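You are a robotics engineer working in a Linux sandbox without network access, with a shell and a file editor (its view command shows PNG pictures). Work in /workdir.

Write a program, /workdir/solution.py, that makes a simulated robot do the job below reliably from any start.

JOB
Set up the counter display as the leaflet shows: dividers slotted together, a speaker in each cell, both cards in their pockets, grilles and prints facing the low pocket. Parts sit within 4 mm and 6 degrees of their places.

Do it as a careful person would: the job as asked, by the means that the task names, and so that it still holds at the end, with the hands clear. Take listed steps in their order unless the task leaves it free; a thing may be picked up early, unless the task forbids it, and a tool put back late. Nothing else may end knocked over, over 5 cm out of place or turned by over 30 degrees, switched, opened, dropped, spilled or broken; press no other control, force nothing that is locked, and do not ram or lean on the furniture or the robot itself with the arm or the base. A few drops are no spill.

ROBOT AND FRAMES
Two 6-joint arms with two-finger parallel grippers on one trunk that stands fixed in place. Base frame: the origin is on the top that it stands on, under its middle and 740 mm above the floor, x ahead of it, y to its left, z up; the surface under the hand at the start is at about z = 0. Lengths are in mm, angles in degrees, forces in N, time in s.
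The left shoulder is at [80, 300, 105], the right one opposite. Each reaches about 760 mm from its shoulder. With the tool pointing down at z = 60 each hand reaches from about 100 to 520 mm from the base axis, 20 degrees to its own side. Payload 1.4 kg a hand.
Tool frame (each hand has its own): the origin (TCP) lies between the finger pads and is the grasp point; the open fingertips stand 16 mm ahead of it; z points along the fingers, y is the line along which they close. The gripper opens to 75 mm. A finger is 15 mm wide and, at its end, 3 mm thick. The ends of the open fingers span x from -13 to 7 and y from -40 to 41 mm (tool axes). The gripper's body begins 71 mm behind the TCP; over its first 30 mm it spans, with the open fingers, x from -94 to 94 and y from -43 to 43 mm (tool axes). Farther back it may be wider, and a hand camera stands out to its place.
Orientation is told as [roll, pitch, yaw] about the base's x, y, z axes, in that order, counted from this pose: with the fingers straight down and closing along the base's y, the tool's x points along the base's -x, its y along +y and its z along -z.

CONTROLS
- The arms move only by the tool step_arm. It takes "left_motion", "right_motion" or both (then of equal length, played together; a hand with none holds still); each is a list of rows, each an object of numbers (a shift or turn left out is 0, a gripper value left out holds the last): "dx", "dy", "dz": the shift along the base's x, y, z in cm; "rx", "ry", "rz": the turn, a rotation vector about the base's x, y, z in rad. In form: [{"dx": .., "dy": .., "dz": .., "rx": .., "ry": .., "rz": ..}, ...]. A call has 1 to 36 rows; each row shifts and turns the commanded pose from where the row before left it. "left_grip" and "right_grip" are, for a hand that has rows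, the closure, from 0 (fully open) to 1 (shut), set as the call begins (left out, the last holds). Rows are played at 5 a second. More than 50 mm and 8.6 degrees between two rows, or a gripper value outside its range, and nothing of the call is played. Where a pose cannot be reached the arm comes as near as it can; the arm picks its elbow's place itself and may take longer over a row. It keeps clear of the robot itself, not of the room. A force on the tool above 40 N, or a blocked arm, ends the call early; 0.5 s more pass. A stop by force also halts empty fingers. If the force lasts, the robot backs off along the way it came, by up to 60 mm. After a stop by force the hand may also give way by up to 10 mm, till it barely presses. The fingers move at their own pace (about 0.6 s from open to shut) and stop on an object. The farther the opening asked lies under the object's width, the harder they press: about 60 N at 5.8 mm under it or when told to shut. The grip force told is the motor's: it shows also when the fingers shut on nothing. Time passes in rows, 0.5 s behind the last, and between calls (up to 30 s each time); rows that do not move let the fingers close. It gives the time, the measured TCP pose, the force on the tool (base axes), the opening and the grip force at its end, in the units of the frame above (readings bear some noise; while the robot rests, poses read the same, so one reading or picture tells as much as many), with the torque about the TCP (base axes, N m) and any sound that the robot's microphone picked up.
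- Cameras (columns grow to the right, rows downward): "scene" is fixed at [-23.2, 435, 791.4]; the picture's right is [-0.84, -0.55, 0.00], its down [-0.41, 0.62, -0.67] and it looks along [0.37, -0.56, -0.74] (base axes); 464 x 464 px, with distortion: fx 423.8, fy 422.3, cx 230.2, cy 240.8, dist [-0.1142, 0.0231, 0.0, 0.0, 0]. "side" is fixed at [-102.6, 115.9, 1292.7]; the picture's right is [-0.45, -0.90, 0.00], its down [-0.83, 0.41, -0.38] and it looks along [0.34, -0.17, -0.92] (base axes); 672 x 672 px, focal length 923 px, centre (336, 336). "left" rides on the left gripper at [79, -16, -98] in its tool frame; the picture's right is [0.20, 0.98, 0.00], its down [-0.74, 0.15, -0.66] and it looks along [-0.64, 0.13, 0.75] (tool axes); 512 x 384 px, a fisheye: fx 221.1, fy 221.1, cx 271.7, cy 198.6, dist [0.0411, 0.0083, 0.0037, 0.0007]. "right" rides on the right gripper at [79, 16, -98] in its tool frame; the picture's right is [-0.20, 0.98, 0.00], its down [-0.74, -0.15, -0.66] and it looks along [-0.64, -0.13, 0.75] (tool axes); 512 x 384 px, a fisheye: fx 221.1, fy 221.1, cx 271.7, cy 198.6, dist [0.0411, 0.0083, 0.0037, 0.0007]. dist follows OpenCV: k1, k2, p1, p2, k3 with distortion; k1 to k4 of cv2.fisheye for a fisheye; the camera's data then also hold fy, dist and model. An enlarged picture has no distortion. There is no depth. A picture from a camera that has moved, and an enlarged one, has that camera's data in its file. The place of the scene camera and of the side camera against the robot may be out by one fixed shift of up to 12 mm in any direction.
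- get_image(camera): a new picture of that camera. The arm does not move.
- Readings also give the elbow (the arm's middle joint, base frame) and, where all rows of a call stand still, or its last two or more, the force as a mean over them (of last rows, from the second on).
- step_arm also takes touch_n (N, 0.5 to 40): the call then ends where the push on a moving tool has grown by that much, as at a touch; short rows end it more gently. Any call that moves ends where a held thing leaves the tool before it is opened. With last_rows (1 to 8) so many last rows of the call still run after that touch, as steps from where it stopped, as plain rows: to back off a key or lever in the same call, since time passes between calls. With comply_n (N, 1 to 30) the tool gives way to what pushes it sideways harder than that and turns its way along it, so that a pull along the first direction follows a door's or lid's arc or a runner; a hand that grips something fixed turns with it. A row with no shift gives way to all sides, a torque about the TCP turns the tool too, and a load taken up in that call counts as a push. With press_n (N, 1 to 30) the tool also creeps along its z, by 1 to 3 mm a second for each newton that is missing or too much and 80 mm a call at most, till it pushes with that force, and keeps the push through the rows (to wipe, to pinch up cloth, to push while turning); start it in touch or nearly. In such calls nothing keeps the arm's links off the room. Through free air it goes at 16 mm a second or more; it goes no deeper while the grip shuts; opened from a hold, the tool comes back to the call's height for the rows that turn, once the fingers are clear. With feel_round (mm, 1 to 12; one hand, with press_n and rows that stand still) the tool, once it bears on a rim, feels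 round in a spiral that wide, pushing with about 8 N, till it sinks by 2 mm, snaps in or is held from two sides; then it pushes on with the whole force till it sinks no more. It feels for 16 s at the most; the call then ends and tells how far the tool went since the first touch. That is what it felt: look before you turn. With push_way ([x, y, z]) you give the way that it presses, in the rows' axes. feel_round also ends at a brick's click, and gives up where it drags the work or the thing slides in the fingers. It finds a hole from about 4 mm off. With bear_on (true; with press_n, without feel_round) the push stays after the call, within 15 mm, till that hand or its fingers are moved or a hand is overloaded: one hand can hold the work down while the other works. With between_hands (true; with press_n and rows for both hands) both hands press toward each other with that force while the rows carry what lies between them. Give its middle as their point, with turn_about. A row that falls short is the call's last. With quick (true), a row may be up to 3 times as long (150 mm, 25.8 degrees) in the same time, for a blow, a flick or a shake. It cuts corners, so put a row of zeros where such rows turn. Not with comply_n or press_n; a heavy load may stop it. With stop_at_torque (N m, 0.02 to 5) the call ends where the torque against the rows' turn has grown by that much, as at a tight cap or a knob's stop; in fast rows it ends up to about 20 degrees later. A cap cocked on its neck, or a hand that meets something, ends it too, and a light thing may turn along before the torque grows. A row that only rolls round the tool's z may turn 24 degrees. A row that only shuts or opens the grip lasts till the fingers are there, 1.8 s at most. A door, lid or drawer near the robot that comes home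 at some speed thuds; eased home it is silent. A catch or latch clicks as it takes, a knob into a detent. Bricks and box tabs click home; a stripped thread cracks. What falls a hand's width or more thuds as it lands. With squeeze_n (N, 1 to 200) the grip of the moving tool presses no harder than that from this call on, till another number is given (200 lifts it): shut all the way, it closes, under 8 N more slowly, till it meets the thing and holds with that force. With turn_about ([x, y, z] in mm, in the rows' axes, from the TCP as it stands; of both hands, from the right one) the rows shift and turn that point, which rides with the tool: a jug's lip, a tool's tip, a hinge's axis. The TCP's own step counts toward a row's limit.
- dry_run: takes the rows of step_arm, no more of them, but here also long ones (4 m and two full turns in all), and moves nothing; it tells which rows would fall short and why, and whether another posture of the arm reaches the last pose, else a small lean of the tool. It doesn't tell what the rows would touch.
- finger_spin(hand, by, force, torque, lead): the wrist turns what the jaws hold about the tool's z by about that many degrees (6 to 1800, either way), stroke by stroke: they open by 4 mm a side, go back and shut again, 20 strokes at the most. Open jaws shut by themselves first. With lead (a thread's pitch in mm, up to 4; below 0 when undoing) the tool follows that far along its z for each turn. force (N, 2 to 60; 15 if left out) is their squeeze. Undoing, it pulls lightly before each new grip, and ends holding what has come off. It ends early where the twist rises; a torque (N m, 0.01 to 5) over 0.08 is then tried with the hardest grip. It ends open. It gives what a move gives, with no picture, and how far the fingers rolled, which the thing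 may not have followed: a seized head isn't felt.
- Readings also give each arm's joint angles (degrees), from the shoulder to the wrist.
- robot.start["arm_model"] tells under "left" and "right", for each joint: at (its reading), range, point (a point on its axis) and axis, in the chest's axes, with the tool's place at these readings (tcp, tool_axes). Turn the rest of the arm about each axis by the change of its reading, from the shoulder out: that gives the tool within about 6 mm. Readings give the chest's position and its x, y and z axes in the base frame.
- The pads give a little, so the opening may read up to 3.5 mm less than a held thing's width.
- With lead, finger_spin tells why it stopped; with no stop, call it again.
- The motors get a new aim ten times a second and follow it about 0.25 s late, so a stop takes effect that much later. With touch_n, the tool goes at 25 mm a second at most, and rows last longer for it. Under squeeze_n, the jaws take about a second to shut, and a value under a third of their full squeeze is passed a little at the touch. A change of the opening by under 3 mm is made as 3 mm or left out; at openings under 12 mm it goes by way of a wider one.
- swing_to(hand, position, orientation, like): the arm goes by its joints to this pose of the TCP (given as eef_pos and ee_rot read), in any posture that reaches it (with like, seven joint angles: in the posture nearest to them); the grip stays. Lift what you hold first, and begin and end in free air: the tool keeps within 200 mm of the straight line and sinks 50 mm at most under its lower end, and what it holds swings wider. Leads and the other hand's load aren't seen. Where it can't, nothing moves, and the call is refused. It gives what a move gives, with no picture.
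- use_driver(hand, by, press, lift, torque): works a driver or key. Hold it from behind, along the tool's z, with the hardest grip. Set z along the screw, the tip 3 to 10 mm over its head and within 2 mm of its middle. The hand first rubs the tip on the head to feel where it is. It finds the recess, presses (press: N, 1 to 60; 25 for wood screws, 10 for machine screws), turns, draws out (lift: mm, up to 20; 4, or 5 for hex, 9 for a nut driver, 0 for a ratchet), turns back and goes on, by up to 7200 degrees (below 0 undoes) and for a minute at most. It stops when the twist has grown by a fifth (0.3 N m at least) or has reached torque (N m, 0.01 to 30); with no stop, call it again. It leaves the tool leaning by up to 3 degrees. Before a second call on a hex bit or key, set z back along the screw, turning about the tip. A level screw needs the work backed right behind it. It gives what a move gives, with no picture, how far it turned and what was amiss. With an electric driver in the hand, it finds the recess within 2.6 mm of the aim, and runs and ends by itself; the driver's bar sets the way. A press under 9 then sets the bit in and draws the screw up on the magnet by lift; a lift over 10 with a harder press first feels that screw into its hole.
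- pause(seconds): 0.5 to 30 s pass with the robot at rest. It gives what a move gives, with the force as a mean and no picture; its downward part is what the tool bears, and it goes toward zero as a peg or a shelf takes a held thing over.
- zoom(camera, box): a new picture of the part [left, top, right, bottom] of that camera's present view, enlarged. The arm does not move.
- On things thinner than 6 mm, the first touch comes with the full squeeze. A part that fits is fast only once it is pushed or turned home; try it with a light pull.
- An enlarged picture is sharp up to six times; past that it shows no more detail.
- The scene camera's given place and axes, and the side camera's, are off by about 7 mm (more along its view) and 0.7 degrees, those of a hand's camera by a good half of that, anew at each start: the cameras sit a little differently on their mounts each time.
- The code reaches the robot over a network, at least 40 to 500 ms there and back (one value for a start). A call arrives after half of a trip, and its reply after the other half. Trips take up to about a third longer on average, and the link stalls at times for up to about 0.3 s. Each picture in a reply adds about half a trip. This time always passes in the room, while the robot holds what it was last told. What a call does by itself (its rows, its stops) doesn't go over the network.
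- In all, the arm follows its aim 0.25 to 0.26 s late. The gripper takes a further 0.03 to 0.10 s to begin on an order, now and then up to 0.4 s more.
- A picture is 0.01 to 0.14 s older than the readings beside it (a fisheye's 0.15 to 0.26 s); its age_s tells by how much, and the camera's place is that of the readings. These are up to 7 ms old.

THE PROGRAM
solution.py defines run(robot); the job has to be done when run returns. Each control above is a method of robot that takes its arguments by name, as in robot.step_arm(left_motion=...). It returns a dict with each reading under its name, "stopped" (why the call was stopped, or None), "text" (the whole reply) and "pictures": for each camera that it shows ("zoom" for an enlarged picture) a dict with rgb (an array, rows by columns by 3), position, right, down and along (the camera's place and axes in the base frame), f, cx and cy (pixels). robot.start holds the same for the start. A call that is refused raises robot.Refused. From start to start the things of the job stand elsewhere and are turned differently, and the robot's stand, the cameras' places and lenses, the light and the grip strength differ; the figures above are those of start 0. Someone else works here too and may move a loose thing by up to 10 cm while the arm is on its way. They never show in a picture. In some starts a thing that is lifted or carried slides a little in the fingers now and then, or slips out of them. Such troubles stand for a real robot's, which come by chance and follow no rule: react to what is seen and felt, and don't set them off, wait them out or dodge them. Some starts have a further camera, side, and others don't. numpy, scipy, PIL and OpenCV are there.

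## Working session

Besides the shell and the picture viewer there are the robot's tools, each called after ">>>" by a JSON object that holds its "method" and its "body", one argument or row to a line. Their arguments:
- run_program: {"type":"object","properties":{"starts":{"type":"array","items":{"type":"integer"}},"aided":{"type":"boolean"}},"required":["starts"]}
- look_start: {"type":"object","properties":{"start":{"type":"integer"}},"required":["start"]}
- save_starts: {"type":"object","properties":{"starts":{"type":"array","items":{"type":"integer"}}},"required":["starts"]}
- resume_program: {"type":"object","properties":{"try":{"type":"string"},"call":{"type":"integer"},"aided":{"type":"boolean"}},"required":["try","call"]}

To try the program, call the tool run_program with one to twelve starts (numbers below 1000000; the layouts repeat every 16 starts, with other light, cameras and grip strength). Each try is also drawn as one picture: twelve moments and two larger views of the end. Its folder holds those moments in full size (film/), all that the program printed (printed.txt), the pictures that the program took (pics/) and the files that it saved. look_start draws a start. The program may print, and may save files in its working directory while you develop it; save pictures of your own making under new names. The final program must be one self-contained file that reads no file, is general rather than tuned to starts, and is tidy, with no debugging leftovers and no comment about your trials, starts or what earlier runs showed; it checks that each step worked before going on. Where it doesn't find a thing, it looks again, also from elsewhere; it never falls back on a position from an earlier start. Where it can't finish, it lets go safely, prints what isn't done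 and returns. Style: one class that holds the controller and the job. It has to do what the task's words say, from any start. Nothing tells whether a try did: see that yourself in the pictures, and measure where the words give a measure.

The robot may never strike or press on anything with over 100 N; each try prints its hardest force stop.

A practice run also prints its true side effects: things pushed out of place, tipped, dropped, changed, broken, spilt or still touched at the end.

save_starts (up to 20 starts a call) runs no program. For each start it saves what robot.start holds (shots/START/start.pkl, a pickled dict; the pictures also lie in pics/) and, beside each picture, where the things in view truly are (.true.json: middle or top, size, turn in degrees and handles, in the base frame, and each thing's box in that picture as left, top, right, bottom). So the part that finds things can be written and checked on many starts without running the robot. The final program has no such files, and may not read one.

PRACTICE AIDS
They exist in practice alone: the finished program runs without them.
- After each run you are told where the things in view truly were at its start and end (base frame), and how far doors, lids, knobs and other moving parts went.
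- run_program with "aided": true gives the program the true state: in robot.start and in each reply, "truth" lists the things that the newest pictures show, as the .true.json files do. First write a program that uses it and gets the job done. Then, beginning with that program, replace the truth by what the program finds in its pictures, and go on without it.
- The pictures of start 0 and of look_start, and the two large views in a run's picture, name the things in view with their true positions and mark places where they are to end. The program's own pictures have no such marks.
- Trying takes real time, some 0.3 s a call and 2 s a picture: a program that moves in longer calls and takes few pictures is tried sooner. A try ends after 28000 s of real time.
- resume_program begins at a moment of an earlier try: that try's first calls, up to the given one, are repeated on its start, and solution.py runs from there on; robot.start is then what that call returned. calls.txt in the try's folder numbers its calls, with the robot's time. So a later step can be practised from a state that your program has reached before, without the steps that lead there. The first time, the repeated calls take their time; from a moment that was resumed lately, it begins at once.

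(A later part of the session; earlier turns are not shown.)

```bash
cd /workdir && cat src/d_parts.py src/e_filter.py
```

```text
# ---------------------------------------------------------------- the parts and their places

TILTS = (0, 10, 20, 30, 40, 50, 60, 75, 90, 120, 150)
HALF_TURNS = turn('z', np.array([0, 180]))
ON_ANY_SIDE = np.array([EYE, turn('x', 90), turn('x', -90), turn('y', 90), turn('y', -90)])
LEANING = np.array([side @ turn(axis, angle) for side in ON_ANY_SIDE for axis in 'xyz' for angle in (-45, -22, 22, 45)])
CUBE_TURNS = twist(np.pad(Rotation.create_group('O').as_rotvec(degrees=True), ((0, 0), (3, 0))))


def grasps_on(model, across, tips):
    """Tool poses in a part's frame. The fingers close along y of `across`; their tips are at (x, z, cost)."""
    width = np.abs(across[:3, 1]) @ (model.hi - model.lo)
    grasps = []
    for (x, z, cost), tilt, flip in itertools.product(tips, sorted({180, *TILTS, *(-t for t in TILTS)}), (0, 180)):
        G = across @ shift(x, 0, z) @ turn('y', tilt) @ turn('z', flip) @ DOWN @ shift(z=-TIP)
        palm = np.vstack([palm_balls(hand) for hand in SIDE])
        if ((distance_to(model, apply(G, palm[:, :3])) > palm[:, 3] - 4).all()
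                and distance_to(model, apply(G, (0, 0, TIP - 7))) < 0 < distance_to(model, apply(G, (0, 0, TIP - 48)))):
            grasps.append((G, width, cost))
    return grasps


def resting(model, turns):
    """Poses with these turns at which the model's middle is over the origin, and its lowest point on the table."""
    poses = turns @ shift(*-model.middle)
    return shift(z=-apply(poses, corners_of(model))[..., 2].min(1)) @ poses


def corners_of(model):
    return np.array(list(itertools.product(*zip(model.lo, model.hi))))


def kind(model, grasps, alike=EYE[None]):
    """A kind of part: how it may be held, and how it may be turned without looking different."""
    lo, hi = model.lo, model.hi
    grid = [np.linspace(a, b, 2 + int((b - a) / 25)) for a, b in zip(lo, hi)]
    poses, widths, costs = map(np.array, zip(*grasps)) if grasps else ((),) * 3
    return Rec(model=model, grasps=poses, widths=widths, costs=costs, alike=alike,
               balls=np.array([(*p, 0) for p in itertools.product(*grid)]), feet=corners_of(model)[::2])


def strip_kind(model, xs, zs, lever, **more):
    return kind(model, grasps_on(model, EYE, [(x, z, (x / lever) ** 2) for x in sorted({*xs, *(-x for x in xs)}) for z in zs]), **more)


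def speaker_kind(paint):
    model = speaker_shape(paint)
    tips = [(0, 31, 0), (0, 39.5, .3), (0, 44, .6)]
    return kind(model, grasps_on(model, EYE, tips) + grasps_on(model, turn('z', 90), [(x, z, c + .4) for x, z, c in tips]))


KINDS = {
    'tray': kind(tray_shape(), []),
    'rack': kind(rack_shape(), []),
    'long divider': strip_kind(divider_shape(110, (-35.75, 35.75), True, WHITE), (0, 15, 60, 95), (16,), 20, alike=HALF_TURNS),
    'short divider': strip_kind(divider_shape(57.5, (0,), False, BROWN), (14, 24, 44), (16,), 25, alike=HALF_TURNS),
    'header card': strip_kind(card_shape(100, [(65, 135, ORANGE), (0, 65, NAVY)]), (0, 40, 80), (25, 70, 110), 50),
    'price card': strip_kind(card_shape(45, [(0, 36, GOLD)]), (0, 32), (12, 27), 30),
    **{colour + ' speaker': speaker_kind(paint) for colour, paint in PAINTS.items()}}

IN_RACK = {'header card': shift(0, 48, 6), 'price card': shift(65, -16, 6), 'long divider': shift(0, 16, 6),
           'short divider 1': shift(-71, -48, 6), 'short divider 2': shift(71, -48, 6)}
SPEAKERS = [f'{colour} speaker {k}' for colour in PAINTS for k in (1, 2)]


def place(kind_name, pose, depth, entry, aside, guide, gape, pitch=0, release=EYE):
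    """A place in the tray. Its part is let go at `release` from its pose, and is then `depth` below the rim.

    The part comes in from `entry` above that, and on its way down keeps `aside` (along the tray's y) of taller things.
    It passes the rim pushed by `guide` against a wall that stands higher, or with one end lower by a `pitch`.
    To let go, the fingers open by `gape`.
    """
    return Rec(kind=kind_name, pose=pose, release=pose @ release, depth=depth, entry=entry, aside=aside, guide=guide, gape=gape,
               pitch=pitch, part=None)


def steps():
    """The places, by the leaflet's steps."""
    return [[place('long divider', shift(z=FLOOR), 26, 60, 0, 0, 15, 2.3)],
            [place('short divider', shift(x, 0, FLOOR) @ turn('z', 90), 26, 60, -3, 2, 15) for x in (-35.75, 35.75)],
            *([place(colour + ' speaker', shift(x, y, FLOOR), 26, 82, -3, guide, 4) for colour, x in zip(PAINTS, (-71.8, 0, 71.8))]
              for y, guide in ((29.8, 1), (-29.8, 0))),
            [place('header card', shift(0, 63.2, FLOOR), 38, 56, 14, 0, 15, 2.3)],
            [place('price card', shift(0, -63.2, FLOOR), 8, 50, -9, 2, 4.5, 0, shift(z=10) @ turn('x', 6) @ shift(z=-4))]]


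def air_stops(model, farthest):
    """Poses between the arms at which a part may change hands."""
    x, y, z, yaw, pitch, roll = np.random.default_rng(0).uniform((200, -90, 150, 0, -40, -50), (370, 90, 260, 360, 40, 50), (1200, 6)).T
    poses = shift(x, y, z) @ turn('z', yaw) @ turn('x', roll) @ turn('y', pitch) @ shift(*-model.middle)
    points = apply(poses, model.points[::10])
    return poses[(points[..., 2].min(1) > 100) & (points[..., 0].max(1) < farthest)]


def hands_apart(giver, given, taken):
    """The room between the two hands for each pair of grasps on one part."""
    a, b = (np.vstack([finger_balls(10)[::3], palm_balls(hand)]) for hand in (giver, OTHER[giver]))
    theirs, radii = apply(taken, b[:, :3]).reshape(-1, 3), np.tile(b[:, 3], len(taken))
    return np.array([((cdist(apply(G, a[:, :3]), theirs) - a[:, 3:]).min(0) - radii).reshape(len(taken), -1).min(1) for G in given])


def barrier(margin, enough):
    """A cost that is nothing for enough margin, and endless for none."""
    return np.where(margin > 0, np.maximum(enough / np.maximum(margin, 1e-3) - 1, 0), np.inf)


# ---------------------------------------------------------------- the controller and the job

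# Standard deviations: per joint, or of x, y, z and the turns about them.
JOINT_ZERO = (2, 2, 2, 2, 2, 2)
JOINT_PLAY = np.array([.22, .25, .25, .3, .3, .3])
ANYWHERE = (40, 40, .3, .1, .1, 20)
TOPPLED = (40, 40, 30, 20, 20, 20)
NUDGED = (5, 5, 0, 0, 0, 3)
SETTLED = (1, 1, 2, 1, 1, 1.5)
RACKED = (3, .3, .2, .3, .1, .2)
GRIPPED = (2.5, .3, 2.5, 1.2, 3, .7)

PLAY_SPAN = np.array([7, 25, 25, 25, 25, 25])
FRICTION = np.array([.2, .55, .45, .3, .3, .3])
BACKLASH = np.array([.16, 0, 0, 0, 0, 0])
MOST_MOVES, MOST_TROUBLES = 90, 15
HAND_ZOOM = [110, 0, 410, 300]
WATCH_RADIUS = 115


class DisplayJob:
    """The controller and the job. A step that goes wrong raises RuntimeError, and is then planned anew."""

    def __init__(self, robot):
        self.robot, self.steps, self.rng = robot, steps(), np.random.default_rng(0)
        self.x, self.P, self.nodes, self.arms, self.last_camera = np.zeros(0), np.zeros((0, 0)), {}, {}, None
        pictures = robot.start['pictures']
        for hand in SIDE:
            T = read_pose(robot.start, hand)
            self.arms[hand] = Rec(read=ik(hand, T), command=T, slack=np.zeros(6), opening=robot.start[hand + '_grip_width'],
                                  zero=self.grow(JOINT_ZERO), play=self.grow(JOINT_PLAY), load=None, grasp=None, watching=None)
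            self.add(hand + ' camera', hand, inv(T) @ camera_pose(pictures[hand]), (2.5, 2.5, 4, .4, .4, .4))
            self.add(hand + ' fingers', hand, EYE, (.2, .1, .2, .1, .1, .1))
        self.fixed = {camera: [0, 0, *p['rgb'].shape[1::-1]] for camera, p in pictures.items() if camera not in SIDE}
        for camera in self.fixed:
            self.add(camera + ' camera', None, camera_pose(pictures[camera]), (20, 20, 20, 2, 2, 2))
        self.things = ['tray', 'rack', *IN_RACK, *SPEAKERS]
        for name in self.things:
            self.add(name, *(('rack', IN_RACK[name], RACKED) if name in IN_RACK else (None, None, ANYWHERE)))

    # ------------------------------------------------------------ what is where

    def grow(self, sigmas):
        """Adds six unknowns to the filter."""
        block = slice(len(self.x), len(self.x) + 6)
        self.x, self.P = np.pad(self.x, (0, 6)), np.pad(self.P, (0, 6))
        self.P[block, block] = np.diag(sigmas) ** 2
        return block

    def add(self, name, parent, base, sigmas):
        """A node stands at base, times a twist in the filter, in its parent's frame. Without a base it is lost."""
        kind = KINDS.get(name.rstrip(' 12'))
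        self.nodes[name] = Rec(parent=parent, base=base, block=self.grow(sigmas), kind=kind, missed=False, fallen=False, source=None,
                               snags=kind and {hand: np.zeros(len(kind.grasps)) for hand in SIDE})

    def put(self, name, parent, base, sigmas):
        node = self.nodes[name]
        node.parent, node.base = parent, base
        self.x[node.block] = self.P[node.block] = self.P[:, node.block] = 0
        self.loosen(name, sigmas)

    def lose(self, name):
        node = self.nodes[name]
        node.parent, node.base, node.fallen = None, None, name in SPEAKERS

    def doubt(self, name, sigmas):
        """The covariance of a node's twist for moves along its parent's axes. A held thing turns about the fingertips."""
        node = self.nodes[name]
        A = adjoint(inv(node.base) @ shift(*((0, 0, TIP - 5) if node.parent in SIDE else node.base[:3, 3])))
        return A @ np.diag(sigmas) ** 2 @ A.T

    def loosen(self, name, sigmas):
        block = self.nodes[name].block
        self.P[block, block] += self.doubt(name, sigmas)

    def joints(self, hand):
        arm = self.arms[hand]
        return arm.read + arm.slack + self.x[arm.zero] + self.x[arm.play]

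    def locate(self, name):
        """The world pose of a node or a hand, and how its twist in the world depends on the filter's unknowns."""
        if name is None or name in SIDE:
            J = np.zeros((6, len(self.x)))
            if name is None:
                return EYE, J
            frames, s = links(name, self.joints(name)), SIDE[name]
            axes = [adjoint(F)[:, k] * sign for F, k, sign in zip(frames, (5, 4, 4, 4, 3, 5), (s, 1, 1, 1, -s, -s))]
            J[:, self.arms[name].zero] = J[:, self.arms[name].play] = np.transpose(axes)
            return frames[-1], J
        node = self.nodes[name]
        T, J = self.locate(node.parent)
        T = T @ node.base @ twist(self.x[node.block])
        J[:, node.block] = adjoint(T)
        return T, J

    def pose(self, name, seen_from=None):
        return inv(self.locate(seen_from)[0]) @ self.locate(name)[0]

    def relative(self, camera, name):
        """A thing's pose in a camera's frame, how its twist depends on the unknowns, and that twist's covariance."""
        (C, by_camera), (T, by_thing) = self.locate(camera), self.locate(name)
        H = adjoint(inv(T)) @ (by_thing - by_camera)
        return inv(C) @ T, H, H @ self.P @ H.T

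    def known(self, name):
        node = self.nodes.get(name)
        return node is None or node.base is not None and self.known(node.parent)

    def contents(self, name):
        return [thing for thing in self.things if self.nodes[thing].parent == name]

    def model(self, name):
        node = self.nodes[name]
        return node.kind.model if node.kind else fingers_shape(round(max(self.arms[node.parent].opening, 0), 1))

    def bodies(self, skip=(), hands=SIDE):
        """The shapes and world poses of all known things and of the robot."""
        names = [*self.things, *(hand + ' fingers' for hand in hands)]
        bodies = [(self.model(name), self.pose(name)) for name in names if name not in skip and self.known(name)]
        return bodies + [body for hand in hands for body in arm_bodies(hand, self.joints(hand))] + [(TRUNK, EYE)]

    def note_joints(self, hand, read):
        """The part of a joint's error that is not constant is forgotten as the joint turns."""
        arm = self.arms[hand]
        keep = np.exp(-np.abs(read - arm.read) / PLAY_SPAN)
        self.x[arm.play] *= keep
        self.P[arm.play] *= keep[:, None]
        self.P[:, arm.play] *= keep
        self.P[arm.play, arm.play] += np.diag(JOINT_PLAY ** 2 * (1 - keep ** 2))
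        arm.slack, arm.read = np.clip(arm.slack - read + arm.read, -BACKLASH, BACKLASH), read

    def surprise(self, view, name, found):
        """The squared Mahalanobis distance of a fitted pose from the expected one."""
        T, _, spread = self.relative(view.camera, name)
        miss = found.offset - untwist(inv(found.pose) @ T)
        return miss @ np.linalg.solve(spread + found.spread, miss)

    def update(self, view, name, found):
        before = self.x.copy()
        for _ in range(3):
            T, H, spread = self.relative(view.camera, name)
            gain = self.P @ H.T @ inv(spread + found.spread)
            self.x = before + gain @ (found.offset - untwist(inv(found.pose) @ T) - H @ (before - self.x))
        P = self.P - gain @ H @ self.P
        self.P = (P + P.T) / 2

    # ------------------------------------------------------------ seeing

    def middle(self, name):
        return apply(self.pose(name), self.model(name).middle)

    def zoom_box(self, hand):
        """The part of a hand's fisheye picture that shows the thing that it watches, or else its fingers."""
        name, lens = self.arms[hand].watching, self.robot.start['pictures'][hand]
        if not name or not self.known(name):
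            return HAND_ZOOM
        point = apply(inv(self.pose(hand + ' camera')), self.middle(name))
        half = np.clip(lens['f'] * np.arctan(WATCH_RADIUS / norm(point)), 45, 110)
        centre = (lens['cx'], lens['cy']) + lens['f'] * np.arccos(point[2] / norm(point)) * point[:2] / norm(point[:2])
        centre = np.clip(centre, half, np.array(lens['rgb'].shape[1::-1]) - half)
        return np.r_[centre - half, centre + half].round().astype(int).tolist()

    def picture(self, camera):
        box = self.fixed.get(camera) or self.zoom_box(camera)
        picture = self.robot.zoom(camera=camera, box=box)['pictures']['zoom']
        if camera in SIDE:
            self.note_joints(camera, ik(camera, camera_pose(picture) @ inv(self.nodes[camera + ' camera'].base)))
        view = Rec(camera=camera + ' camera', image=np.asarray(picture['rgb'], np.float32), f=picture['f'],
                   centre=np.array([picture['cx'], picture['cy']]) - .5, up=self.pose(camera + ' camera')[2, :3])
        self.last_camera = view.camera
        return view

    def others(self, view, skip):
        back = inv(self.pose(view.camera))
        return [(model, back @ T) for model, T in self.bodies(skip)]

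    def insight(self, hand, tool, names):
        """How much the hand's camera would show of these things from a tool pose, beyond what the last picture did."""
        camera = tool @ self.pose(hand + ' camera', hand)
        back, merit = inv(camera), 1
        point = apply(back, self.middle(names[0]))
        f = 256 * point[2] / WATCH_RADIUS
        view = Rec(image=np.empty((512, 512, 0)), f=f, centre=256 - f * point[:2] / point[2], up=camera[2, :3])
        for name in names:
            others = self.bodies([name], [OTHER[hand]]) + [(fingers_shape(75), tool), (PALM, tool)]
            edge = outline(view, self.model(name), back @ self.pose(name), [(model, back @ T) for model, T in others])
            J = slopes(view, edge, back @ self.pose(name))[edge.strong]
            merit *= np.linalg.slogdet(np.eye(6) + self.relative(self.last_camera, name)[2] @ J.T @ J)[1] * min(len(J) / 60, 1)
        return merit

    def track(self, view, name):
        """Fits a thing near where it should be. Gives the share of its edges found, 0 if it isn't there, or None if out of sight."""
        parent = self.nodes[name].parent
        leeway = GRIPPED if parent in SIDE else SETTLED if parent else NUDGED
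        prior, _, spread = self.relative(view.camera, name)
        model, others = self.model(name), self.others(view, [name])
        found = fit(view, model, prior, spread + self.doubt(name, leeway) / 100, others)
        if found is None:
            return None
        if parent not in SIDE and np.trace(spread[:3, :3]) > 9 ** 2:
            return 0
        for width, enough in ((1, .97), (9, .8))[:2 if parent else 1]:
            if found.share < enough and name in self.things:
                wider = fit(view, model, prior, spread + self.doubt(name, leeway) * width, others)
                if wider and wider.share > found.share + .03 * width ** .5:
                    found = wider
        least = .68 if not parent and name not in SPEAKERS else .45 if parent in SIDE and name in SPEAKERS else .6
        if found.share < least or found.paint < (.85 if self.nodes[name].fallen and not parent else .25):
            return 0
        for width in (1, 3):
            if name in self.things and self.surprise(view, name, found) > 30:
                self.loosen(name, np.multiply(leeway, width))
        if self.surprise(view, name, found) > 60:
            return 0
        self.update(view, name, found)
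        return found.share

    def possible(self, name, poses):
        """Whether a thing could rest at these poses: on or just over the table, and not inside another thing."""
        middle = apply(poses, self.model(name).middle)
        rivals = [t for t in self.things if self.known(t) and name not in (t, self.nodes[t].parent) and (t in SPEAKERS or not self.nodes[t].parent)]
        free = [distance_to(self.model(t), apply(inv(self.pose(t)), middle)) > 15 for t in rivals]
        return np.all([*(middle > (0, -560, 5)).T, *(middle < (750, 560, 125)).T, *free], 0)

    def hunt(self, view, name):
        """Searches a whole picture for a thing that rests on the table, with all that it holds.

        A fallen speaker may lie any way up. It is nearly a cube, so all the turns of a cube are tried on it.
        """
        node, group = self.nodes[name], [name, *self.contents(name)]
        members = [(self.model(thing), EYE if thing == name else self.nodes[thing].base) for thing in group]
        model = joined(members[1:] + members[:1] if name == 'rack' else members) if group[1:] else self.model(name)
        (camera, by_camera), others = self.locate(view.camera), self.others(view, group)
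        sigmas = TOPPLED if node.fallen else ANYWHERE

        def refine(T):
            H, A = adjoint(inv(T)) @ by_camera, adjoint(inv(T) @ shift(*T[:3, 3]))
            spread, found = H @ self.P @ H.T + A @ np.diag(sigmas) ** 2 @ A.T, None
            for _ in range(3):
                found = fit(view, model, inv(camera) @ T, spread, others, found and found.pose)
                if not found or not .35 < found.share < .87:
                    break
            return found if found and self.possible(name, camera @ found.pose) else None

        ways = [EYE[None]] + [resting(model, ON_ANY_SIDE), resting(model, LEANING), shift(z=45) @ resting(model, LEANING)] * node.fallen
        guesses = [guess for rests in ways for guess in search(view, camera, model, rests, others, functools.partial(self.possible, name))[:3]]
        fits = [(found.share + (found.paint + score) / 3, T, found) for score, T in guesses if score > .25 and (found := refine(T))]
        if node.fallen and fits:
            turns = camera @ max(fits, key=itemgetter(0))[2].pose @ shift(z=BODY_MIDDLE) @ CUBE_TURNS @ shift(z=-BODY_MIDDLE)
            favoured = .1 * (angle_between(turns, self.pose(name)) < 25) if self.known(name) else np.zeros(len(turns))
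            fits = [(found.share + found.paint + bonus, camera @ found.pose, found) for T, bonus in zip(turns, favoured) if (found := refine(T))]
        fits = [(merit, T, found) for merit, T, found in fits if found.share > .78 and found.paint > .4 and found.count > 80]
        if not fits:
            return 0
        _, T, found = max(fits, key=itemgetter(0))
        if node.parent or not self.known(name) or self.surprise(view, name, found) > 30:
            self.put(name, None, T, sigmas)
        self.update(view, name, found)
        return found.share
```

```bash
cd /workdir && cat src/f_motion.py src/g_plan.py
```

```text
    # ------------------------------------------------------------ moving

    def rows_to(self, arm, poses):
        """Rows that take the commanded pose through these poses, rounded as the robot rounds them."""
        rows = []
        for T in poses:
            move = T[:3, 3] - arm.command[:3, 3]
            spin = Rotation.from_matrix(T[:3, :3] @ arm.command[:3, :3].T).as_rotvec()
            count = 1 + int(max(norm(move) / 47, norm(spin) / .145))
            row = np.r_[np.round(move / count / 10, 2), np.round(spin / count, 4)]
            rows += [dict(zip(('dx', 'dy', 'dz', 'rx', 'ry', 'rz'), row.tolist()))] * count
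            self.nudge(arm, count * np.r_[row[:3] * 10, np.degrees(row[3:])])
        return rows

    @staticmethod
    def nudge(arm, step):
        """Shifts the commanded pose, and turns it about the TCP, along the base's axes."""
        position = arm.command[:3, 3]
        arm.command = shift(*position) @ twist(step) @ shift(*-position) @ arm.command

    def play(self, hand, rows, **options):
        for first in range(0, len(rows), 36):
            reply = self.robot.step_arm(**{hand + '_motion': rows[first:first + 36]}, **options)
            for side, arm in self.arms.items():
                self.note_joints(side, ik(side, read_pose(reply, side)))
                arm.opening = reply[side + '_grip_width']
            if reply['stopped'] or 'out of reach' in reply['text']:
                self.arms[hand].command = read_pose(reply, hand)
                raise RuntimeError(f'the {hand} arm was stopped: {reply["stopped"] or "out of reach"}')

    def follow(self, hand, path, speed=175, free=True, **options):
        """Moves through true joint angles. Each joint is led by its friction, and a free move corrects what is left."""
        arm, here = self.arms[hand], self.joints(hand)
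        arm.watching = None
        if not np.isfinite(path).all():
            raise RuntimeError(f'the {hand} arm cannot reach its aim')
        error, slack, aims = here - arm.read - arm.slack, arm.slack, []
        for q in path:
            A, B = fk(hand, here), fk(hand, q)
            length = max(norm(B[:3, 3] - A[:3, 3]), 5 * angle_between(A, B), 5 * np.abs(q - here).max())
            way = np.clip((q - here) / .15, -1, 1)
            slack = slack - way * BACKLASH - np.abs(way) * slack
            aims += list(np.linspace(here, q, 2 + int(length * 5 / speed))[1:] - error - slack + way * FRICTION)
            here = q
        self.play(hand, self.rows_to(arm, fk(hand, np.array(aims + aims[-1:]))), **options)
        if np.abs(way[0]) == 1:
            arm.slack = slack
        wanted, reached = fk(hand, here - error - slack), fk(hand, arm.read)
        miss = np.r_[reached[:3, 3] - wanted[:3, 3], untwist(reached @ inv(wanted))[3:]]
        if free:
            self.nudge(arm, np.clip(.5 * miss, -3, 3))
        return miss

    def glide(self, hand, *poses, **options):
        """Moves the tool along straight lines."""
        path, here = [], self.pose(hand)
        for T in poses:
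            path += list(ik(hand, between(here, T, 1 + int(norm(T[:3, 3] - here[:3, 3]) / 25))))
            here = T
        return self.follow(hand, np.array(path), **options)

    def grip(self, hand, opening):
        """Opens the fingers so far, or shuts them at 0. After a stop by force the hand gives way, and they go on."""
        for _ in range(3):
            with contextlib.suppress(RuntimeError):
                return self.play(hand, [{'dz': 0.}] * 3, **{hand + '_grip': float(np.clip(1 - opening / 75, 0, 1))})

    def farthest(self):
        """How far out the tool goes of its own choice: tall things may stand behind the rack."""
        return self.pose('rack')[0, 3] + 35 if self.known('rack') else 300

    def route(self, hand, goal, opening):
        """Joint angles that lead to the goal, well clear of all things and of whatever else is low on the table."""
        arm, start, rng = self.arms[hand], self.joints(hand), self.rng
        bodies, load = self.bodies([arm.load], [OTHER[hand]]), None
        if arm.load:
            balls = self.nodes[arm.load].kind.balls
            load = np.c_[apply(self.pose(arm.load, hand), balls[:, :3]), balls[:, 3]]
        ends = np.array([start, goal])
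        tips, least = fk(hand, ends)[:, :3, 3], np.minimum(*room(hand, ends, opening, bodies, load, 55)) - 2

        def clear(q):
            need = np.minimum((least + .2 * cdist(fk(hand, q)[:, :3, 3], tips)).min(1), 25)
            return np.minimum(*room(hand, q, opening, bodies, load, 55)) >= need

        def steps_between(a, b):
            return np.linspace(a, b, 2 + int(np.abs(b - a) @ (9, 9, 7, 5, 4, 3) / 15))

        if clear(steps_between(start, goal)).all():
            return ends[1:]
        for scatter in (10, 25, 40):
            share = np.clip(rng.uniform(-.3, 1.3, (200, 1)), 0, 1)
            nodes = start + share * (goal - start) + rng.normal(0, scatter, (200, 6)) * rng.uniform(.2, 1, (200, 1))
            inside = (self.margin(hand, nodes) > 3) & (fk(hand, nodes)[:, 0, 3] < max(*tips[:, 0], self.farthest()))
            nodes = np.vstack([ends, nodes[inside & clear(nodes)]])
            lengths, checked = cdist(nodes * (3, 3, 2, 1.5, 1, 1), nodes * (3, 3, 2, 1.5, 1, 1)) + 20, set()
            for _ in range(300):
                total, onward = dijkstra(lengths, False, 1, True)
                if np.isinf(total[0]):
                    break
                path = [0]
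                while path[-1] != 1:
                    path.append(onward[path[-1]])
                for a, b in zip(path, path[1:]):
                    if (a, b) not in checked and not clear(steps_between(nodes[a], nodes[b])).all():
                        lengths[a, b] = lengths[b, a] = np.inf
                        break
                    checked.add((a, b))
                else:
                    return nodes[path[1:]]
        raise RuntimeError(f'the {hand} arm finds no free way')

    def rise(self, hand):
        """Takes a hand, and what it holds, out from among other things, as far as it can reach."""
        arm, T = self.arms[hand], self.pose(hand)
        if arm.load:
            lowest = apply(self.pose(arm.load), self.nodes[arm.load].kind.balls[:, :3])[:, 2].min()
            goal = shift(z=max((78 if arm.load in SPEAKERS else 58) - lowest, 0)) @ T
        else:
            bodies = self.bodies(hands=[])
            goal = standoff(T) if T[2, 3] < 90 or room(hand, self.joints(hand)[None], arm.opening, bodies)[0] < 14 else T
        way = between(T, goal, 8)
        way = way[np.logical_and.accumulate(self.margin(hand, ik(hand, way)) > -1)]
        if len(way) and norm(way[-1, :3, 3] - T[:3, 3]) > 8:
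            self.glide(hand, way[-1], speed=80)

    def travel(self, hand, T, opening=None):
        """Takes the tool to a pose by a free way. Empty fingers take the opening on the way."""
        arm, goal = self.arms[hand], ik(hand, T)
        if self.margin(hand, goal) < 0:
            raise RuntimeError(f'the {hand} arm cannot reach its aim')
        options = {} if opening is None or arm.load else {hand + '_grip': 1 - opening / 75}
        self.follow(hand, self.route(hand, goal, max(arm.opening, opening or 0)), **options)

    def park(self, hand):
        T = looking(hand, -20, 220, 240, 25)
        if norm(self.pose(hand)[:3, 3] - T[:3, 3]) > 40:
            self.travel(hand, T)

    # ------------------------------------------------------------ planning

    def margin(self, hand, q):
        """Degrees left to the nearest joint stop, both truly and as the robot reads its joints."""
        return np.minimum(joint_room(q), joint_room(q - self.x[self.arms[hand].zero]))

    def reach_costs(self, hand, T):
        return barrier(self.margin(hand, ik(hand, T)) - 1.5, 7)

    def grasp_costs(self, hand, name, T, grasps, openings, lift, snug):
        """What it costs to hold a part at T with each grasp, with the ways in and out; `lift` is the part's way.

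        Where it is `snug`, the fingers need next to no room.
        """
        held = T @ grasps
        poses = np.array([held, standoff(held), lift @ held])
        camera_height = (held @ self.pose(hand + ' camera', hand))[:, 2, 3]
        costs = self.reach_costs(hand, poses).max(0) + (1 + held[:, 2, 2]) * 2 + np.maximum(110 - camera_height, 0) / 12
        bodies = self.bodies([name], [])
        for opening in np.unique(openings):
            i = np.flatnonzero(np.isfinite(costs) & (openings == opening))
            if len(i):
                q = ik(hand, poses[:, i])
                q = np.concatenate([q[:1] + share * (q[1:] - q[:1]) for share in (.15, .5, 1)] + [q[:1]])
                fingers, rest = (d.reshape(len(q), -1).min(0) for d in room(hand, q.reshape(-1, 6), opening, bodies))
                costs[i] += (barrier(fingers + 2, 3) if snug else barrier(fingers, 4)) + barrier(rest + 4, 10)
        return costs

    def pick_costs(self, hand, name):
        kind = self.nodes[name].kind
        costs = self.grasp_costs(hand, name, self.pose(name), kind.grasps, np.minimum(kind.widths + 17, 75), self.lift(name), False)
        return costs + self.nodes[name].snags[hand]

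    def snag(self, name, hand, k, cost):
        """Makes a grasp that went wrong, and those like it, dearer."""
        node = self.nodes[name]
        node.snags[hand] += cost * (angle_between(node.kind.grasps, node.kind.grasps[k]) < 15)

    def lift(self, name):
        """The move that takes a part clear of what it stands in or among."""
        return shift(z=55 if self.nodes[name].parent == 'rack' else 75)

    def at_place(self, place, height=0, aside=0, along=0):
        return self.pose('tray') @ shift(along, aside) @ place.release @ shift(z=height)

    def place_costs(self, hand, name, place, grasps, widths):
        T = self.at_place(place)
        return self.grasp_costs(hand, name, T, grasps, widths, self.at_place(place, place.entry, place.aside) @ inv(T), True)

    def awkward(self, place):
        """Whether the arms can barely get at a place; then it has to be filled before its neighbours."""
        kind = KINDS[place.kind]
        return min(self.place_costs(hand, None, place, kind.grasps, kind.widths).min() for hand in SIDE) > 2

    def table_stops(self, name):
        """Poses at which a part may be set down: on the table, with room all round. A lying speaker may stay lying."""
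        spots = np.array([(x, y, 30) for x in range(170, 420, 60) for y in range(-200, 340, 60)], float)
        spots = spots[spots[:, 1] > self.pose('rack')[1, 3] + 100]
        free = np.all([distance_to(model, apply(inv(T), spots)) > self.model(name).hi[0] + 42 for model, T in self.bodies([name], [])], 0)
        rests = resting(self.model(name), ON_ANY_SIDE[:None if name in SPEAKERS and self.pose(name)[2, 2] < .7 else 1])
        return (shift(*spots[free, :2].T)[:, None, None] @ turn('z', np.arange(0, 360, 30))[:, None] @ rests).reshape(-1, 4, 4)

    def plan(self, name, places, most_stops):
        """The next move on the cheapest way of a part into one of the places, or None.

        That is a grasp to pick it with or, once it is held, a place or a stop to take it to.
        """
        kind, holder = self.nodes[name].kind, self.nodes[name].parent
        numbers = [*range(len(kind.grasps)), *([self.arms[holder].grasp] if holder in SIDE else [])]
        grasps, widths, levers = kind.grasps[numbers], kind.widths[numbers], kind.costs[numbers]
        if holder in SIDE:
            grasps[-1] = self.pose(holder, name)
            first = {hand: np.where((np.arange(len(grasps)) == len(grasps) - 1) & (hand == holder), 0, np.inf) for hand in SIDE}
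        else:
            first = {hand: self.pick_costs(hand, name) for hand in SIDE}
        ends = [(place, A) for place in places if name.startswith(place.kind) for A in kind.alike]
        last = {hand: levers + self.nodes[name].snags[hand][numbers]
                + [self.place_costs(hand, name, place, A @ grasps, widths) for place, A in ends] for hand in SIDE}
        onward = {hand: last[hand].min(0) for hand in SIDE}
        for hand in SIDE:
            onward[hand][len(kind.grasps):] += 0 if hand == holder else np.inf
        best, stops = Rec(cost=np.inf), None
        for count in range(most_stops + 1):
            if count:
                stops = stops or self.stop_table(name, grasps, levers)
                before, onward = onward, {hand: self.through_stops(stops, hand, onward) for hand in SIDE}
            options = sorted((cost, hand, k) for hand in SIDE for k, cost in enumerate(first[hand] + onward[hand]) if cost < best.cost)
            for cost, hand, k in options[:8]:
                stop = self.choose_stop(stops, name, hand, k, before) if count else None
                if stop or not count:
                    place, flip = ends[last[hand][:, k].argmin()]
                    best = Rec(cost=cost, name=name, hand=hand, grasp=k, place=place, flip=flip, stop=stop)
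                    break
            if best.cost < 10 + 8 * count:
                break
        return best if np.isfinite(best.cost) else None

    def stop_table(self, name, grasps, levers):
        """The stops for a part, the cost of each grasp at each stop, and that of each change from one grasp to another."""
        on_table = name in SPEAKERS
        poses = self.table_stops(name) if on_table else air_stops(self.model(name), self.farthest() + 110)
        held = poses[:, None] @ grasps
        usable = held[..., 2, 2] < (-.45 if on_table else 2)
        held = held[usable]
        costs = {hand: np.full((len(poses), len(grasps)), np.inf, np.float32) for hand in SIDE}
        for hand in SIDE:
            ways = [held, standoff(held)] + [shift(z=75) @ held] * on_table
            costs[hand][usable] = np.max([self.reach_costs(hand, way) for way in ways], 0) + (1 + held[..., 2, 2]) * (2 if on_table else .3)
        changes = {}
        for giver, taker in itertools.product(SIDE, SIDE):
            if on_table or giver != taker:
                apart = 0 if on_table else 2 * barrier(hands_apart(giver, grasps, grasps) - 4, 25)
                changes[giver, taker] = np.float32(5 + apart + np.minimum(levers, 9) / 10 + np.zeros((len(grasps), 1)))
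                changes[giver, taker][:, len(self.nodes[name].kind.grasps):] = np.inf
        return Rec(poses=poses, grasps=grasps, costs=costs, changes=changes)

    @staticmethod
    def through_stops(stops, hand, onward):
        """The cost from each grasp of a hand on, by way of one more stop."""
        best = np.full(len(onward[hand]), np.inf)
        for (giver, taker), change in stops.changes.items():
            if giver == hand:
                for mine, theirs in zip(stops.costs[giver], stops.costs[taker] + onward[taker]):
                    i, j = np.flatnonzero(np.isfinite(mine)), np.flatnonzero(np.isfinite(theirs))
                    if len(i) and len(j):
                        best[i] = np.minimum(best[i], mine[i] + (change[i][:, j] + theirs[j]).min(1))
        return best

    def choose_stop(self, stops, name, giver, given, onward):
        """The cheapest stop, for a part in the giver's grasp number `given`, at which both arms have room."""
        grasps, options = stops.grasps, []
        for (hand, taker), change in stops.changes.items():
            if hand == giver:
                total = stops.costs[giver][:, [given]] + change[given] + stops.costs[taker] + onward[taker]
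                options += [(total.flat[k], taker, *np.unravel_index(k, total.shape)) for k in np.argsort(total, None)[:200]]
        bodies = self.bodies([name], [])
        for cost, taker, s, k in sorted(options):
            if np.isinf(cost):
                break
            T = stops.poses[s]
            if name in SPEAKERS:
                fits = all(np.isfinite(self.grasp_costs(hand, name, T, grasps[[j]], np.array([75]), shift(z=75), False))
                           for hand, j in ((giver, given), (taker, k)))
            else:
                fits = self.room_to_pass({giver: T @ grasps[given], taker: T @ grasps[k]}, bodies + [(self.model(name), T)])
            if fits:
                return Rec(pose=T, taker=taker, grasp=k)
        return None

    def room_to_pass(self, tools, bodies):
        """Whether each hand can come and go beside the other, both truly and as the robot reads its joints."""
        for hand, T in tools.items():
            other = OTHER[hand]
            way, still = ik(hand, np.array([T, T @ shift(z=-20), standoff(T)])), ik(other, tools[other])
            if np.min(room(hand, way, 20, bodies[:-1], floor=55)) < 20 or room(hand, way, 20, bodies[-1:])[1].min() < -7:
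                return False
            for share in (0, 1):
                q = still - share * self.x[self.arms[other].zero]
                arm = [(fingers_shape(3), fk(other, q)), *arm_bodies(other, q)]
                if np.min(room(hand, way - share * self.x[self.arms[hand].zero], 20, arm)) < 3:
                    return False
        return True
```

```bash
cd /workdir && cat src/h_job.py
```

```text
    # ------------------------------------------------------------ looking

    def look(self, camera, names):
        """Checks things in a new picture, and gives for those that are there the share of their edges found.

        A thing of the table's that is not where it should be is searched for in the whole picture.
        """
        view, there = self.picture(camera), {}
        for name in names:
            if name in there:
                continue
            parent = self.nodes[name].parent
            if name == 'tray' and self.known(name):
                self.loosen(name, (.3, .3, 0, 0, 0, .15))
            if parent in SIDE and name in self.things:
                self.loosen(name, (.2, .03, .2, .05, .2, .05))
            there[name] = self.track(view, name) if self.known(name) else 0
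            if there[name] == 0 and parent is None:
                there[name] = self.hunt(view, name)
            if not there[name] and parent is None and self.known(name):
                there.update({part: self.track(view, part) for part in self.contents(name)})
                there[name] = max((there[part] or 0 for part in self.contents(name)), default=0)
        there = {name: share for name, share in there.items() if share}
        for name in there:
            self.nodes[name].missed = False
        return there

    def near(self, point, distance):
        """The known things around a point, the holders before what they hold."""
        return [name for name in self.things if self.known(name)
                and distance_to(self.model(name), apply(inv(self.pose(name)), point)) < distance]

    def seen(self, hand, names):
        """Looks with this hand's camera, and with the other's too while it watches."""
        names = sorted(set(names), key=self.things.index)
        watched = self.look(OTHER[hand], names) if self.arms[OTHER[hand]].watching else {}
        return watched | {name: max(share, watched.get(name, 0)) for name, share in self.look(hand, names).items()}

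    def confirm(self, hand, wanted, around=()):
        """Looks at the things that a step depends on; they have to be there, and about where they were."""
        before = [self.pose(name) for name in wanted]
        there, other = self.seen(hand, [*wanted, *around]), self.arms[OTHER[hand]]
        if set(wanted) - set(there) and not other.load and not other.watching:
            self.watch(OTHER[hand], wanted)
            there = self.seen(hand, [*wanted, *around])
        for name, T in zip(wanted, before):
            if name not in there:
                self.nodes[name].missed = True
                raise RuntimeError(f'the {name} is not seen where it should be')
            if self.nodes[name].parent not in SIDE and (norm(self.pose(name)[:3, 3] - T[:3, 3]) > 15 or angle_between(self.pose(name), T) > 10):
                raise RuntimeError(f'the {name} has moved')

    def watch(self, hand, names):
        """Takes an empty hand to where its camera shows the most of these things, if there is such a place."""
        distance, azimuth, slope, roll, down, aside = self.rng.uniform((170, 0, 15, 0, -5, -45), (480, 360, 85, 360, 28, 45), (60000, 6)).T
        cameras = shift(*self.middle(names[0])) @ turn('z', azimuth) @ turn('y', 90 + slope) @ shift(z=-distance)
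        tools = cameras @ turn('z', roll) @ turn('x', -down) @ turn('y', aside) @ self.pose(hand, hand + ' camera')
        q = ik(hand, tools)
        i = np.flatnonzero((self.margin(hand, q) > 4) & (np.minimum(tools, cameras)[:, 0, 3] > 90) & (tools[:, 0, 3] < self.farthest()))
        i = i[np.argsort((distance + 4 * np.abs(aside))[i] * self.rng.uniform(1, 2, len(i)))]
        i = i[np.minimum(*room(hand, q[i], 75, self.bodies([], []), floor=55)) > 25]
        i = i[np.minimum(*room(hand, q[i], 75, arm_bodies(OTHER[hand], self.joints(OTHER[hand])))) > 45][:32]
        merits = [self.insight(hand, tools[k], names) for k in i]
        if max(merits, default=0) > 0:
            with contextlib.suppress(RuntimeError):
                self.travel(hand, tools[i[np.argmax(merits)]], 75)
                self.arms[hand].watching = names[0]

    def lost(self):
        return [name for name in self.things if not self.known(name) or self.nodes[name].missed and not self.nodes[name].parent]

    def viewpoints(self):
        for reach, height, spin in ((250, 235, 0), (300, 190, 30), (200, 200, -30)):
            for bearings in (((55, 20, -15), (60, 25, -10)), ((85,), (85,))):
                for hand, row in zip(SIDE, bearings):
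                    yield from ((hand, looking(hand, bearing, reach, height, 25, spin)) for bearing in row)
            yield from ((camera, None) for camera in self.fixed)

    def survey(self, at_least=0):
        """Looks from one place after another until all things are found."""
        for count, (camera, T) in enumerate(self.viewpoints()):
            if count >= at_least and not self.lost():
                break
            for name in self.lost() * (count > 8):
                self.nodes[name].fallen = name in SPEAKERS
            if camera in SIDE:
                try:
                    self.park(OTHER[camera])
                    self.travel(camera, T, 75)
                except RuntimeError:
                    continue
            fingers = [camera + ' fingers'] if camera in SIDE and at_least else []
            self.look(camera, fingers + sorted(self.things, key=lambda name: not self.known(name)))

    # ------------------------------------------------------------ handling

    def take(self, hand, name, k):
        """Closes the fingers on a part with its grasp number k."""
        arm, node = self.arms[hand], self.nodes[name]
        G, width = node.kind.grasps[k], node.kind.widths[k]
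        self.travel(hand, standoff(self.pose(name) @ G), min(width + 17, 75))
        self.confirm(hand, [name], self.near(self.pose(name)[:3, 3], 80))
        T = self.pose(name) @ G
        self.glide(hand, between(standoff(T), T, 5)[0], between(standoff(T), T, 5)[2], speed=100)
        self.confirm(hand, [name])
        if norm(self.glide(hand, self.pose(name) @ G, speed=70)[:3]) > 6:
            raise RuntimeError(f'the {hand} hand met something on its way to the {name}')
        self.grip(hand, 0)
        if not width - 4.5 < arm.opening < width + 2:
            self.grip(hand, min(width + 17, 75))
            raise RuntimeError(f'the {hand} hand did not get the {name}')
        arm.load, arm.grasp = name, k
        node.source = node.source if node.parent in SIDE else (node.parent, node.base)
        self.put(name, hand, inv(G), GRIPPED)

    def let_go(self, hand, gape):
        """Opens the fingers and draws them back."""
        arm = self.arms[hand]
        self.grip(hand, self.nodes[arm.load].kind.widths[arm.grasp] + gape)
        arm.load = None
        self.glide(hand, standoff(self.pose(hand)), speed=80)

    def pick(self, move):
        lift = self.lift(move.name)
        self.park(OTHER[move.hand])
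        self.take(move.hand, move.name, move.grasp)
        self.glide(move.hand, lift @ self.pose(move.hand), speed=80)
        self.confirm(move.hand, [move.name])

    def set_down(self, move):
        hand, name, T = move.hand, move.name, move.stop.pose
        self.travel(hand, shift(z=75) @ T @ self.pose(hand, name))
        self.seen(hand, [name, *self.near(T[:3, 3], 120)])
        self.glide(hand, shift(z=8) @ T @ self.pose(hand, name), speed=100)
        self.glide(hand, shift(z=-4) @ T @ self.pose(hand, name), speed=30, free=False)
        self.put(name, None, T, (3, 3, .3, .1, .1, 2))
        self.let_go(hand, 20)

    def pass_over(self, move):
        giver, taker, name = move.hand, move.stop.taker, move.name
        self.park(taker)
        self.travel(giver, move.stop.pose @ self.pose(giver, name))
        self.confirm(giver, [name])
        self.take(taker, name, move.stop.grasp)
        self.let_go(giver, 17)
        self.park(giver)
        self.confirm(taker, [name])

    def slide(self, name, base):
        """Moves a strip to another pose in the rack or tray that it stands in. Tells whether there is room for that."""
        kind, holder = self.nodes[name].kind, self.nodes[name].parent
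        T, goal = self.pose(name), self.pose(holder) @ base
        costs = {hand: kind.costs / 10 + self.nodes[name].snags[hand]
                 + sum(self.grasp_costs(hand, name, A, kind.grasps, kind.widths + 17, goal @ inv(A), False) for A in (T, goal))
                 for hand in SIDE}
        hand = min(SIDE, key=lambda side: costs[side].min())
        if np.isinf(costs[hand].min()):
            return False
        self.park(OTHER[hand])
        self.take(hand, name, costs[hand].argmin())
        self.glide(hand, shift(z=1.5 if holder == 'rack' else -1) @ self.pose(holder) @ base @ self.pose(hand, name), speed=50, free=False)
        self.put(name, holder, base, RACKED if holder == 'rack' else SETTLED)
        self.let_go(hand, 17)
        self.confirm(hand, [name], [holder])
        return True

    def feet(self, move):
        """How far the part's lower corners are from where they are to be let go."""
        corners = self.nodes[move.name].kind.feet
        return apply(inv(self.at_place(move.place)) @ self.pose(move.name) @ inv(move.flip), corners) - corners

    def inside(self, move, height, corner=max):
        """Whether the part's highest (or lowest) lower corner is under this height, within the walls of its place."""
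        feet = self.feet(move)
        return corner(feet[:, 2]) < height and np.abs(feet[:, :2].mean(0)).max() < (6 if move.name in SPEAKERS else 4)

    def tool_for(self, move, height, aside=0, along=0, pitch=0):
        """The tool pose that holds the part at a height over its place, and aside of it along the tray's y and x."""
        return self.at_place(move.place, height, aside, along) @ turn('y', pitch) @ move.flip @ self.pose(move.hand, move.name)

    def wiggle(self, move, height, aside=0, along=0, pitch=0):
        """Circles with a light push, so that an edge that bears on a rim slips in."""
        turns = np.linspace(0, 1, 33)
        spiral = np.r_[(1.5 + 3.5 * turns) * np.exp(8j * np.pi * turns), 0]
        along += spiral.real * (.2 if move.place.pitch else 1)
        self.glide(move.hand, *self.tool_for(move, height, aside + spiral.imag, along, pitch), speed=40, free=False)

    def bear_down(self, move, aims, corner):
        """Comes down on the rim, and tells whether the part's highest (or lowest) lower corner got past it.

        Where it bears on the rim the soft arm gives way sideways, and the circles make up for that.
        """
        self.glide(move.hand, *(self.tool_for(move, *aim) for aim in aims), speed=20, free=False)
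        self.report(self.feet(move))
        feet, (height, aside, along, pitch) = self.feet(move), aims[-1]
        if corner(feet[:, 2]) > move.place.depth - 3:
            self.wiggle(move, height + 1, 2 * aside - feet[:, 1].mean(), 2 * along - feet[:, 0].mean(), pitch)
        self.confirm(move.hand, [move.name, 'tray'])
        self.report(self.feet(move))
        return self.inside(move, move.place.depth - 2, corner)

    def enter(self, move, offset, pitch):
        """One try at the rim. A pitched part goes in with its low end first, which is then pushed against its wall."""
        depth, guide, (x, y) = move.place.depth, move.place.guide, offset - (.7 * pitch, 0)
        hover = depth + min(depth / 2, 7) + abs(pitch) / 2
        for _ in range(3):
            self.glide(move.hand, self.tool_for(move, hover, y, x, pitch), speed=40)
            self.confirm(move.hand, [move.name, 'tray'])
            self.report(self.feet(move))
            if np.abs(self.feet(move)[:, :2] - (x, y)).max() < (1.3 if move.name in SPEAKERS else .8):
                break
        if not pitch:
            return self.bear_down(move, [(depth + 1, y + guide, x, 0), (depth - 6, y + 1.3 * guide, x, 0)], max)
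        return (self.bear_down(move, [(depth - 1.5, y, x, pitch)], min)
                and self.bear_down(move, [(depth - 2, 0, 1.2 * pitch, pitch), (depth - 7, 0, 1.2 * pitch, pitch / 4)], max))

    def seat(self, move):
        """Pushes the part home, and tells whether it got there. Beside a speaker the fingers may meet the rim just before."""
        for stuck in (False, True):
            if stuck:
                self.wiggle(move, self.feet(move)[:, 2].mean() - 7)
            self.glide(move.hand, self.tool_for(move, -3), speed=30, free=False)
            self.confirm(move.hand, [move.name, 'tray'])
            self.report(self.feet(move))
            if self.inside(move, 10 if move.name in SPEAKERS else 3.5):
                return True
        return False

    def insert(self, move):
        """The hand's own camera sees a flat part edge on, so the other hand watches it go in."""
        hand, name, place = move.hand, move.name, move.place
        self.park(OTHER[hand])
        self.travel(hand, self.tool_for(move, place.entry, place.aside))
        self.confirm(hand, [name, 'tray'], self.contents('tray'))
        self.nodes[name].source = 'tray', place.pose @ move.flip
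        self.glide(hand, self.tool_for(move, place.entry - 4, place.aside), self.tool_for(move, place.depth + 11, np.clip(place.aside, -3, 3)), speed=70)
        for attempt, scatter in enumerate((0, 0, .7, 1, 1.5, 2)):
            if (attempt or name not in SPEAKERS) and not self.arms[OTHER[hand]].watching:
                self.watch(OTHER[hand], [name, 'tray'])
                self.confirm(hand, [name, 'tray'], self.contents('tray'))
            if self.enter(move, self.rng.normal(0, scatter, 2), place.pitch * (-1) ** attempt) and self.seat(move):
                break
        else:
            raise RuntimeError(f'the {name} does not go in')
        self.assign(name, place)
        self.let_go(hand, place.gape)
        self.check(place, hand)
        self.report(untwist(inv(place.pose @ move.flip) @ self.pose(name, 'tray')))

    def seat_in(self, name, place):
        """The pose in the tray that a part has in a place; a divider may go in either way round."""
        return min(place.pose @ self.nodes[name].kind.alike, key=lambda T: angle_between(T, self.pose(name, 'tray')))

    def sits(self, name, place):
        seat = self.pose('tray') @ self.seat_in(name, place)
        return (name.startswith(place.kind) and angle_between(self.pose(name), seat) < 6
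                and norm(self.middle(name) - apply(seat, self.model(name).middle)) < 4)

    def assign(self, name, place):
        self.put(name, 'tray', self.seat_in(name, place), SETTLED)
        place.part = name

    def check(self, place, hand):
        """Looks whether a part sits in its place, in doubt also from other sides. If not, the place is open again."""
        name, shares = place.part, []
        for side in (None, hand, OTHER[hand]):
            if side:
                self.watch(side, [name, 'tray'])
            shares.append(self.seen(side or hand, ['tray', *self.contents('tray')]).get(name, 0))
            if shares[-1] > .8 and self.sits(name, place):
                return
        if not any(shares) or not self.sits(name, place):
            place.part = None
            if not any(shares):
                self.lose(name)
            raise RuntimeError(f'the {name} does not sit in its place')

    def put_away(self, hand):
        """Sets the hand's load down on a free spot of the table."""
        name = self.arms[hand].load
        stops, grasp = self.table_stops(name), self.pose(hand, name)
        costs = self.grasp_costs(hand, name, stops, grasp, np.full(len(stops), self.arms[hand].opening + 20), shift(z=75), False)
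        if not np.isfinite(costs).any():
            raise RuntimeError(f'there is no spot to set the {name} down')
        self.set_down(Rec(hand=hand, name=name, stop=Rec(pose=stops[costs.argmin()])))

    def report(self, a):
        pass

    # ------------------------------------------------------------ the job

    def loose_parts(self):
        placed = [place.part for step in self.steps for place in step]
        return [name for name in self.things[2:] if self.known(name) and name not in placed]

    def straighten(self):
        """A short divider turns easily in its slot till speakers stand on both sides, and then narrows a cell."""
        for place in self.steps[1]:
            if place.part and not all(cell.part for cell in self.steps[2]):
                base = self.nodes[place.part].base
                if angle_between(base, self.pose(place.part, 'tray')) > 2.5 and self.slide(place.part, base):
                    return True
        return False

    def advance(self, places):
        """Makes the next move towards filling these places."""
        names = [arm.load for arm in self.arms.values() if arm.load]
        if not names and self.straighten():
            return
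        if not names:
            places = list(filter(self.awkward, places)) or places
        names = names or [name for name in self.loose_parts() if any(name.startswith(place.kind) for place in places)]
        moves = [move for move in (self.plan(name, places, 0) for name in names) if move and move.cost < 10]
        header = self.nodes['header card']
        if not moves and names == ['long divider'] and self.nodes[names[0]].parent == header.parent == 'rack' and abs(header.base[0, 3]) < 50:
            if self.slide('header card', header.base @ shift(-115 * np.sign(self.pose('rack')[0, 0]))):
                return
        moves = moves or [move for move in (self.plan(name, places, 2) for name in names) if move]
        if not moves:
            raise RuntimeError(f'there is no way to bring in the {places[0].kind}')
        move = min(moves, key=lambda m: m.cost)
        arm = self.arms[move.hand]
        try:
            if not arm.load:
                self.pick(move)
            elif not move.stop:
                self.insert(move)
            elif move.name in SPEAKERS:
                self.set_down(move)
            else:
                self.pass_over(move)
        except RuntimeError:
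            self.snag(move.name, move.hand, *((arm.grasp, 4) if arm.load else (min(move.grasp, len(self.nodes[move.name].kind.grasps) - 1), .4)))
            raise

    def look_again(self, name):
        """Looks from elsewhere for a part that was missed in the rack, the tray or a hand."""
        holder, there = self.nodes[name].parent, {}
        for hand in SIDE:
            if not self.arms[hand].load and name not in there:
                self.watch(hand, [name])
                there = self.look(hand, [holder, name][holder in SIDE:])
        if name in there:
            return
        if holder in SIDE:
            self.put_away(holder)
        if holder in SIDE or holder in there:
            self.lose(name)
        else:
            self.nodes[holder].missed = True

    def slipped(self, hand):
        """A part has left the grip; the fingers may have shut on its knob. It is looked for first at its source."""
        arm = self.arms[hand]
        node = self.nodes[arm.load]
        self.grip(hand, node.kind.widths[arm.grasp] + 4)
        self.put(arm.load, *node.source, SETTLED if node.source[0] else ANYWHERE)
        node.missed, node.fallen, arm.load = True, arm.load in SPEAKERS, None

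    def recover(self):
        """Gets the hands clear, and finds again what has been dropped or moved."""
        for hand, arm in self.arms.items():
            if arm.load:
                self.grip(hand, 0)
                width = self.nodes[arm.load].kind.widths[arm.grasp]
                if arm.opening < max(width / 3, width - 7):
                    self.slipped(hand)
            self.rise(hand)
        for name in self.loose_parts():
            if self.nodes[name].missed and self.nodes[name].parent:
                self.look_again(name)
        self.survey()
        for name, hand in itertools.product(self.loose_parts(), SIDE):
            if not self.nodes[name].parent and self.pose(name)[2, 2] < .99 and not self.arms[hand].load:
                self.watch(hand, [name])
                self.look(hand, [name])
        for place in itertools.chain(*self.steps):
            for name in self.loose_parts():
                if not place.part and self.nodes[name].parent not in SIDE and self.sits(name, place):
                    self.assign(name, place)

    def prepare(self):
        for hand in SIDE:
            with contextlib.suppress(RuntimeError):
                self.glide(hand, shift(-20, 0, 90) @ self.pose(hand) @ turn('y', -20))
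        self.survey(5)

    def inspect(self):
        """Looks the whole display over from both sides; the dividers are hidden by now."""
        for hand in SIDE:
            self.park(OTHER[hand])
            self.watch(hand, ['tray'])
            self.look(hand, ['tray', *self.contents('tray')])
        for place in itertools.chain(*self.steps[2:]):
            if not self.sits(place.part, place):
                self.check(place, 'right')

    def build(self):
        """Goes through the leaflet's steps until the display stands, or too much has gone wrong."""
        troubles, troubled = 0, False
        for _ in range(MOST_MOVES):
            try:
                if troubled:
                    troubled = False
                    self.recover()
                places = next(filter(None, ([place for place in step if not place.part] for step in self.steps)), None)
                if not places:
                    return self.inspect()
                self.advance(places)
            except RuntimeError as trouble:
                print(f'Trouble: {trouble}.')
                troubles, troubled = troubles + 1, True
                if troubles > MOST_TROUBLES:
                    return

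    def finish(self):
        """Gets the hands empty and clear, and tells what isn't done."""
        for hand, arm in self.arms.items():
            with contextlib.suppress(RuntimeError):
                self.rise(hand)
                if arm.load:
                    self.put_away(hand)
        for hand, arm in self.arms.items():
            with contextlib.suppress(RuntimeError):
                if arm.load:
                    self.let_go(hand, 20)
                self.park(hand)
        missing = [place.kind for step in self.steps for place in step if not place.part]
        print('Not in place: ' + ', '.join(missing) + '.' if missing else 'The display is set up.')


def run(robot):
    job = DisplayJob(robot)
    try:
        job.prepare()
        job.build()
    except (robot.Refused, ValueError) as error:
        print(f'Stopped early: {error}')
    job.finish()
```

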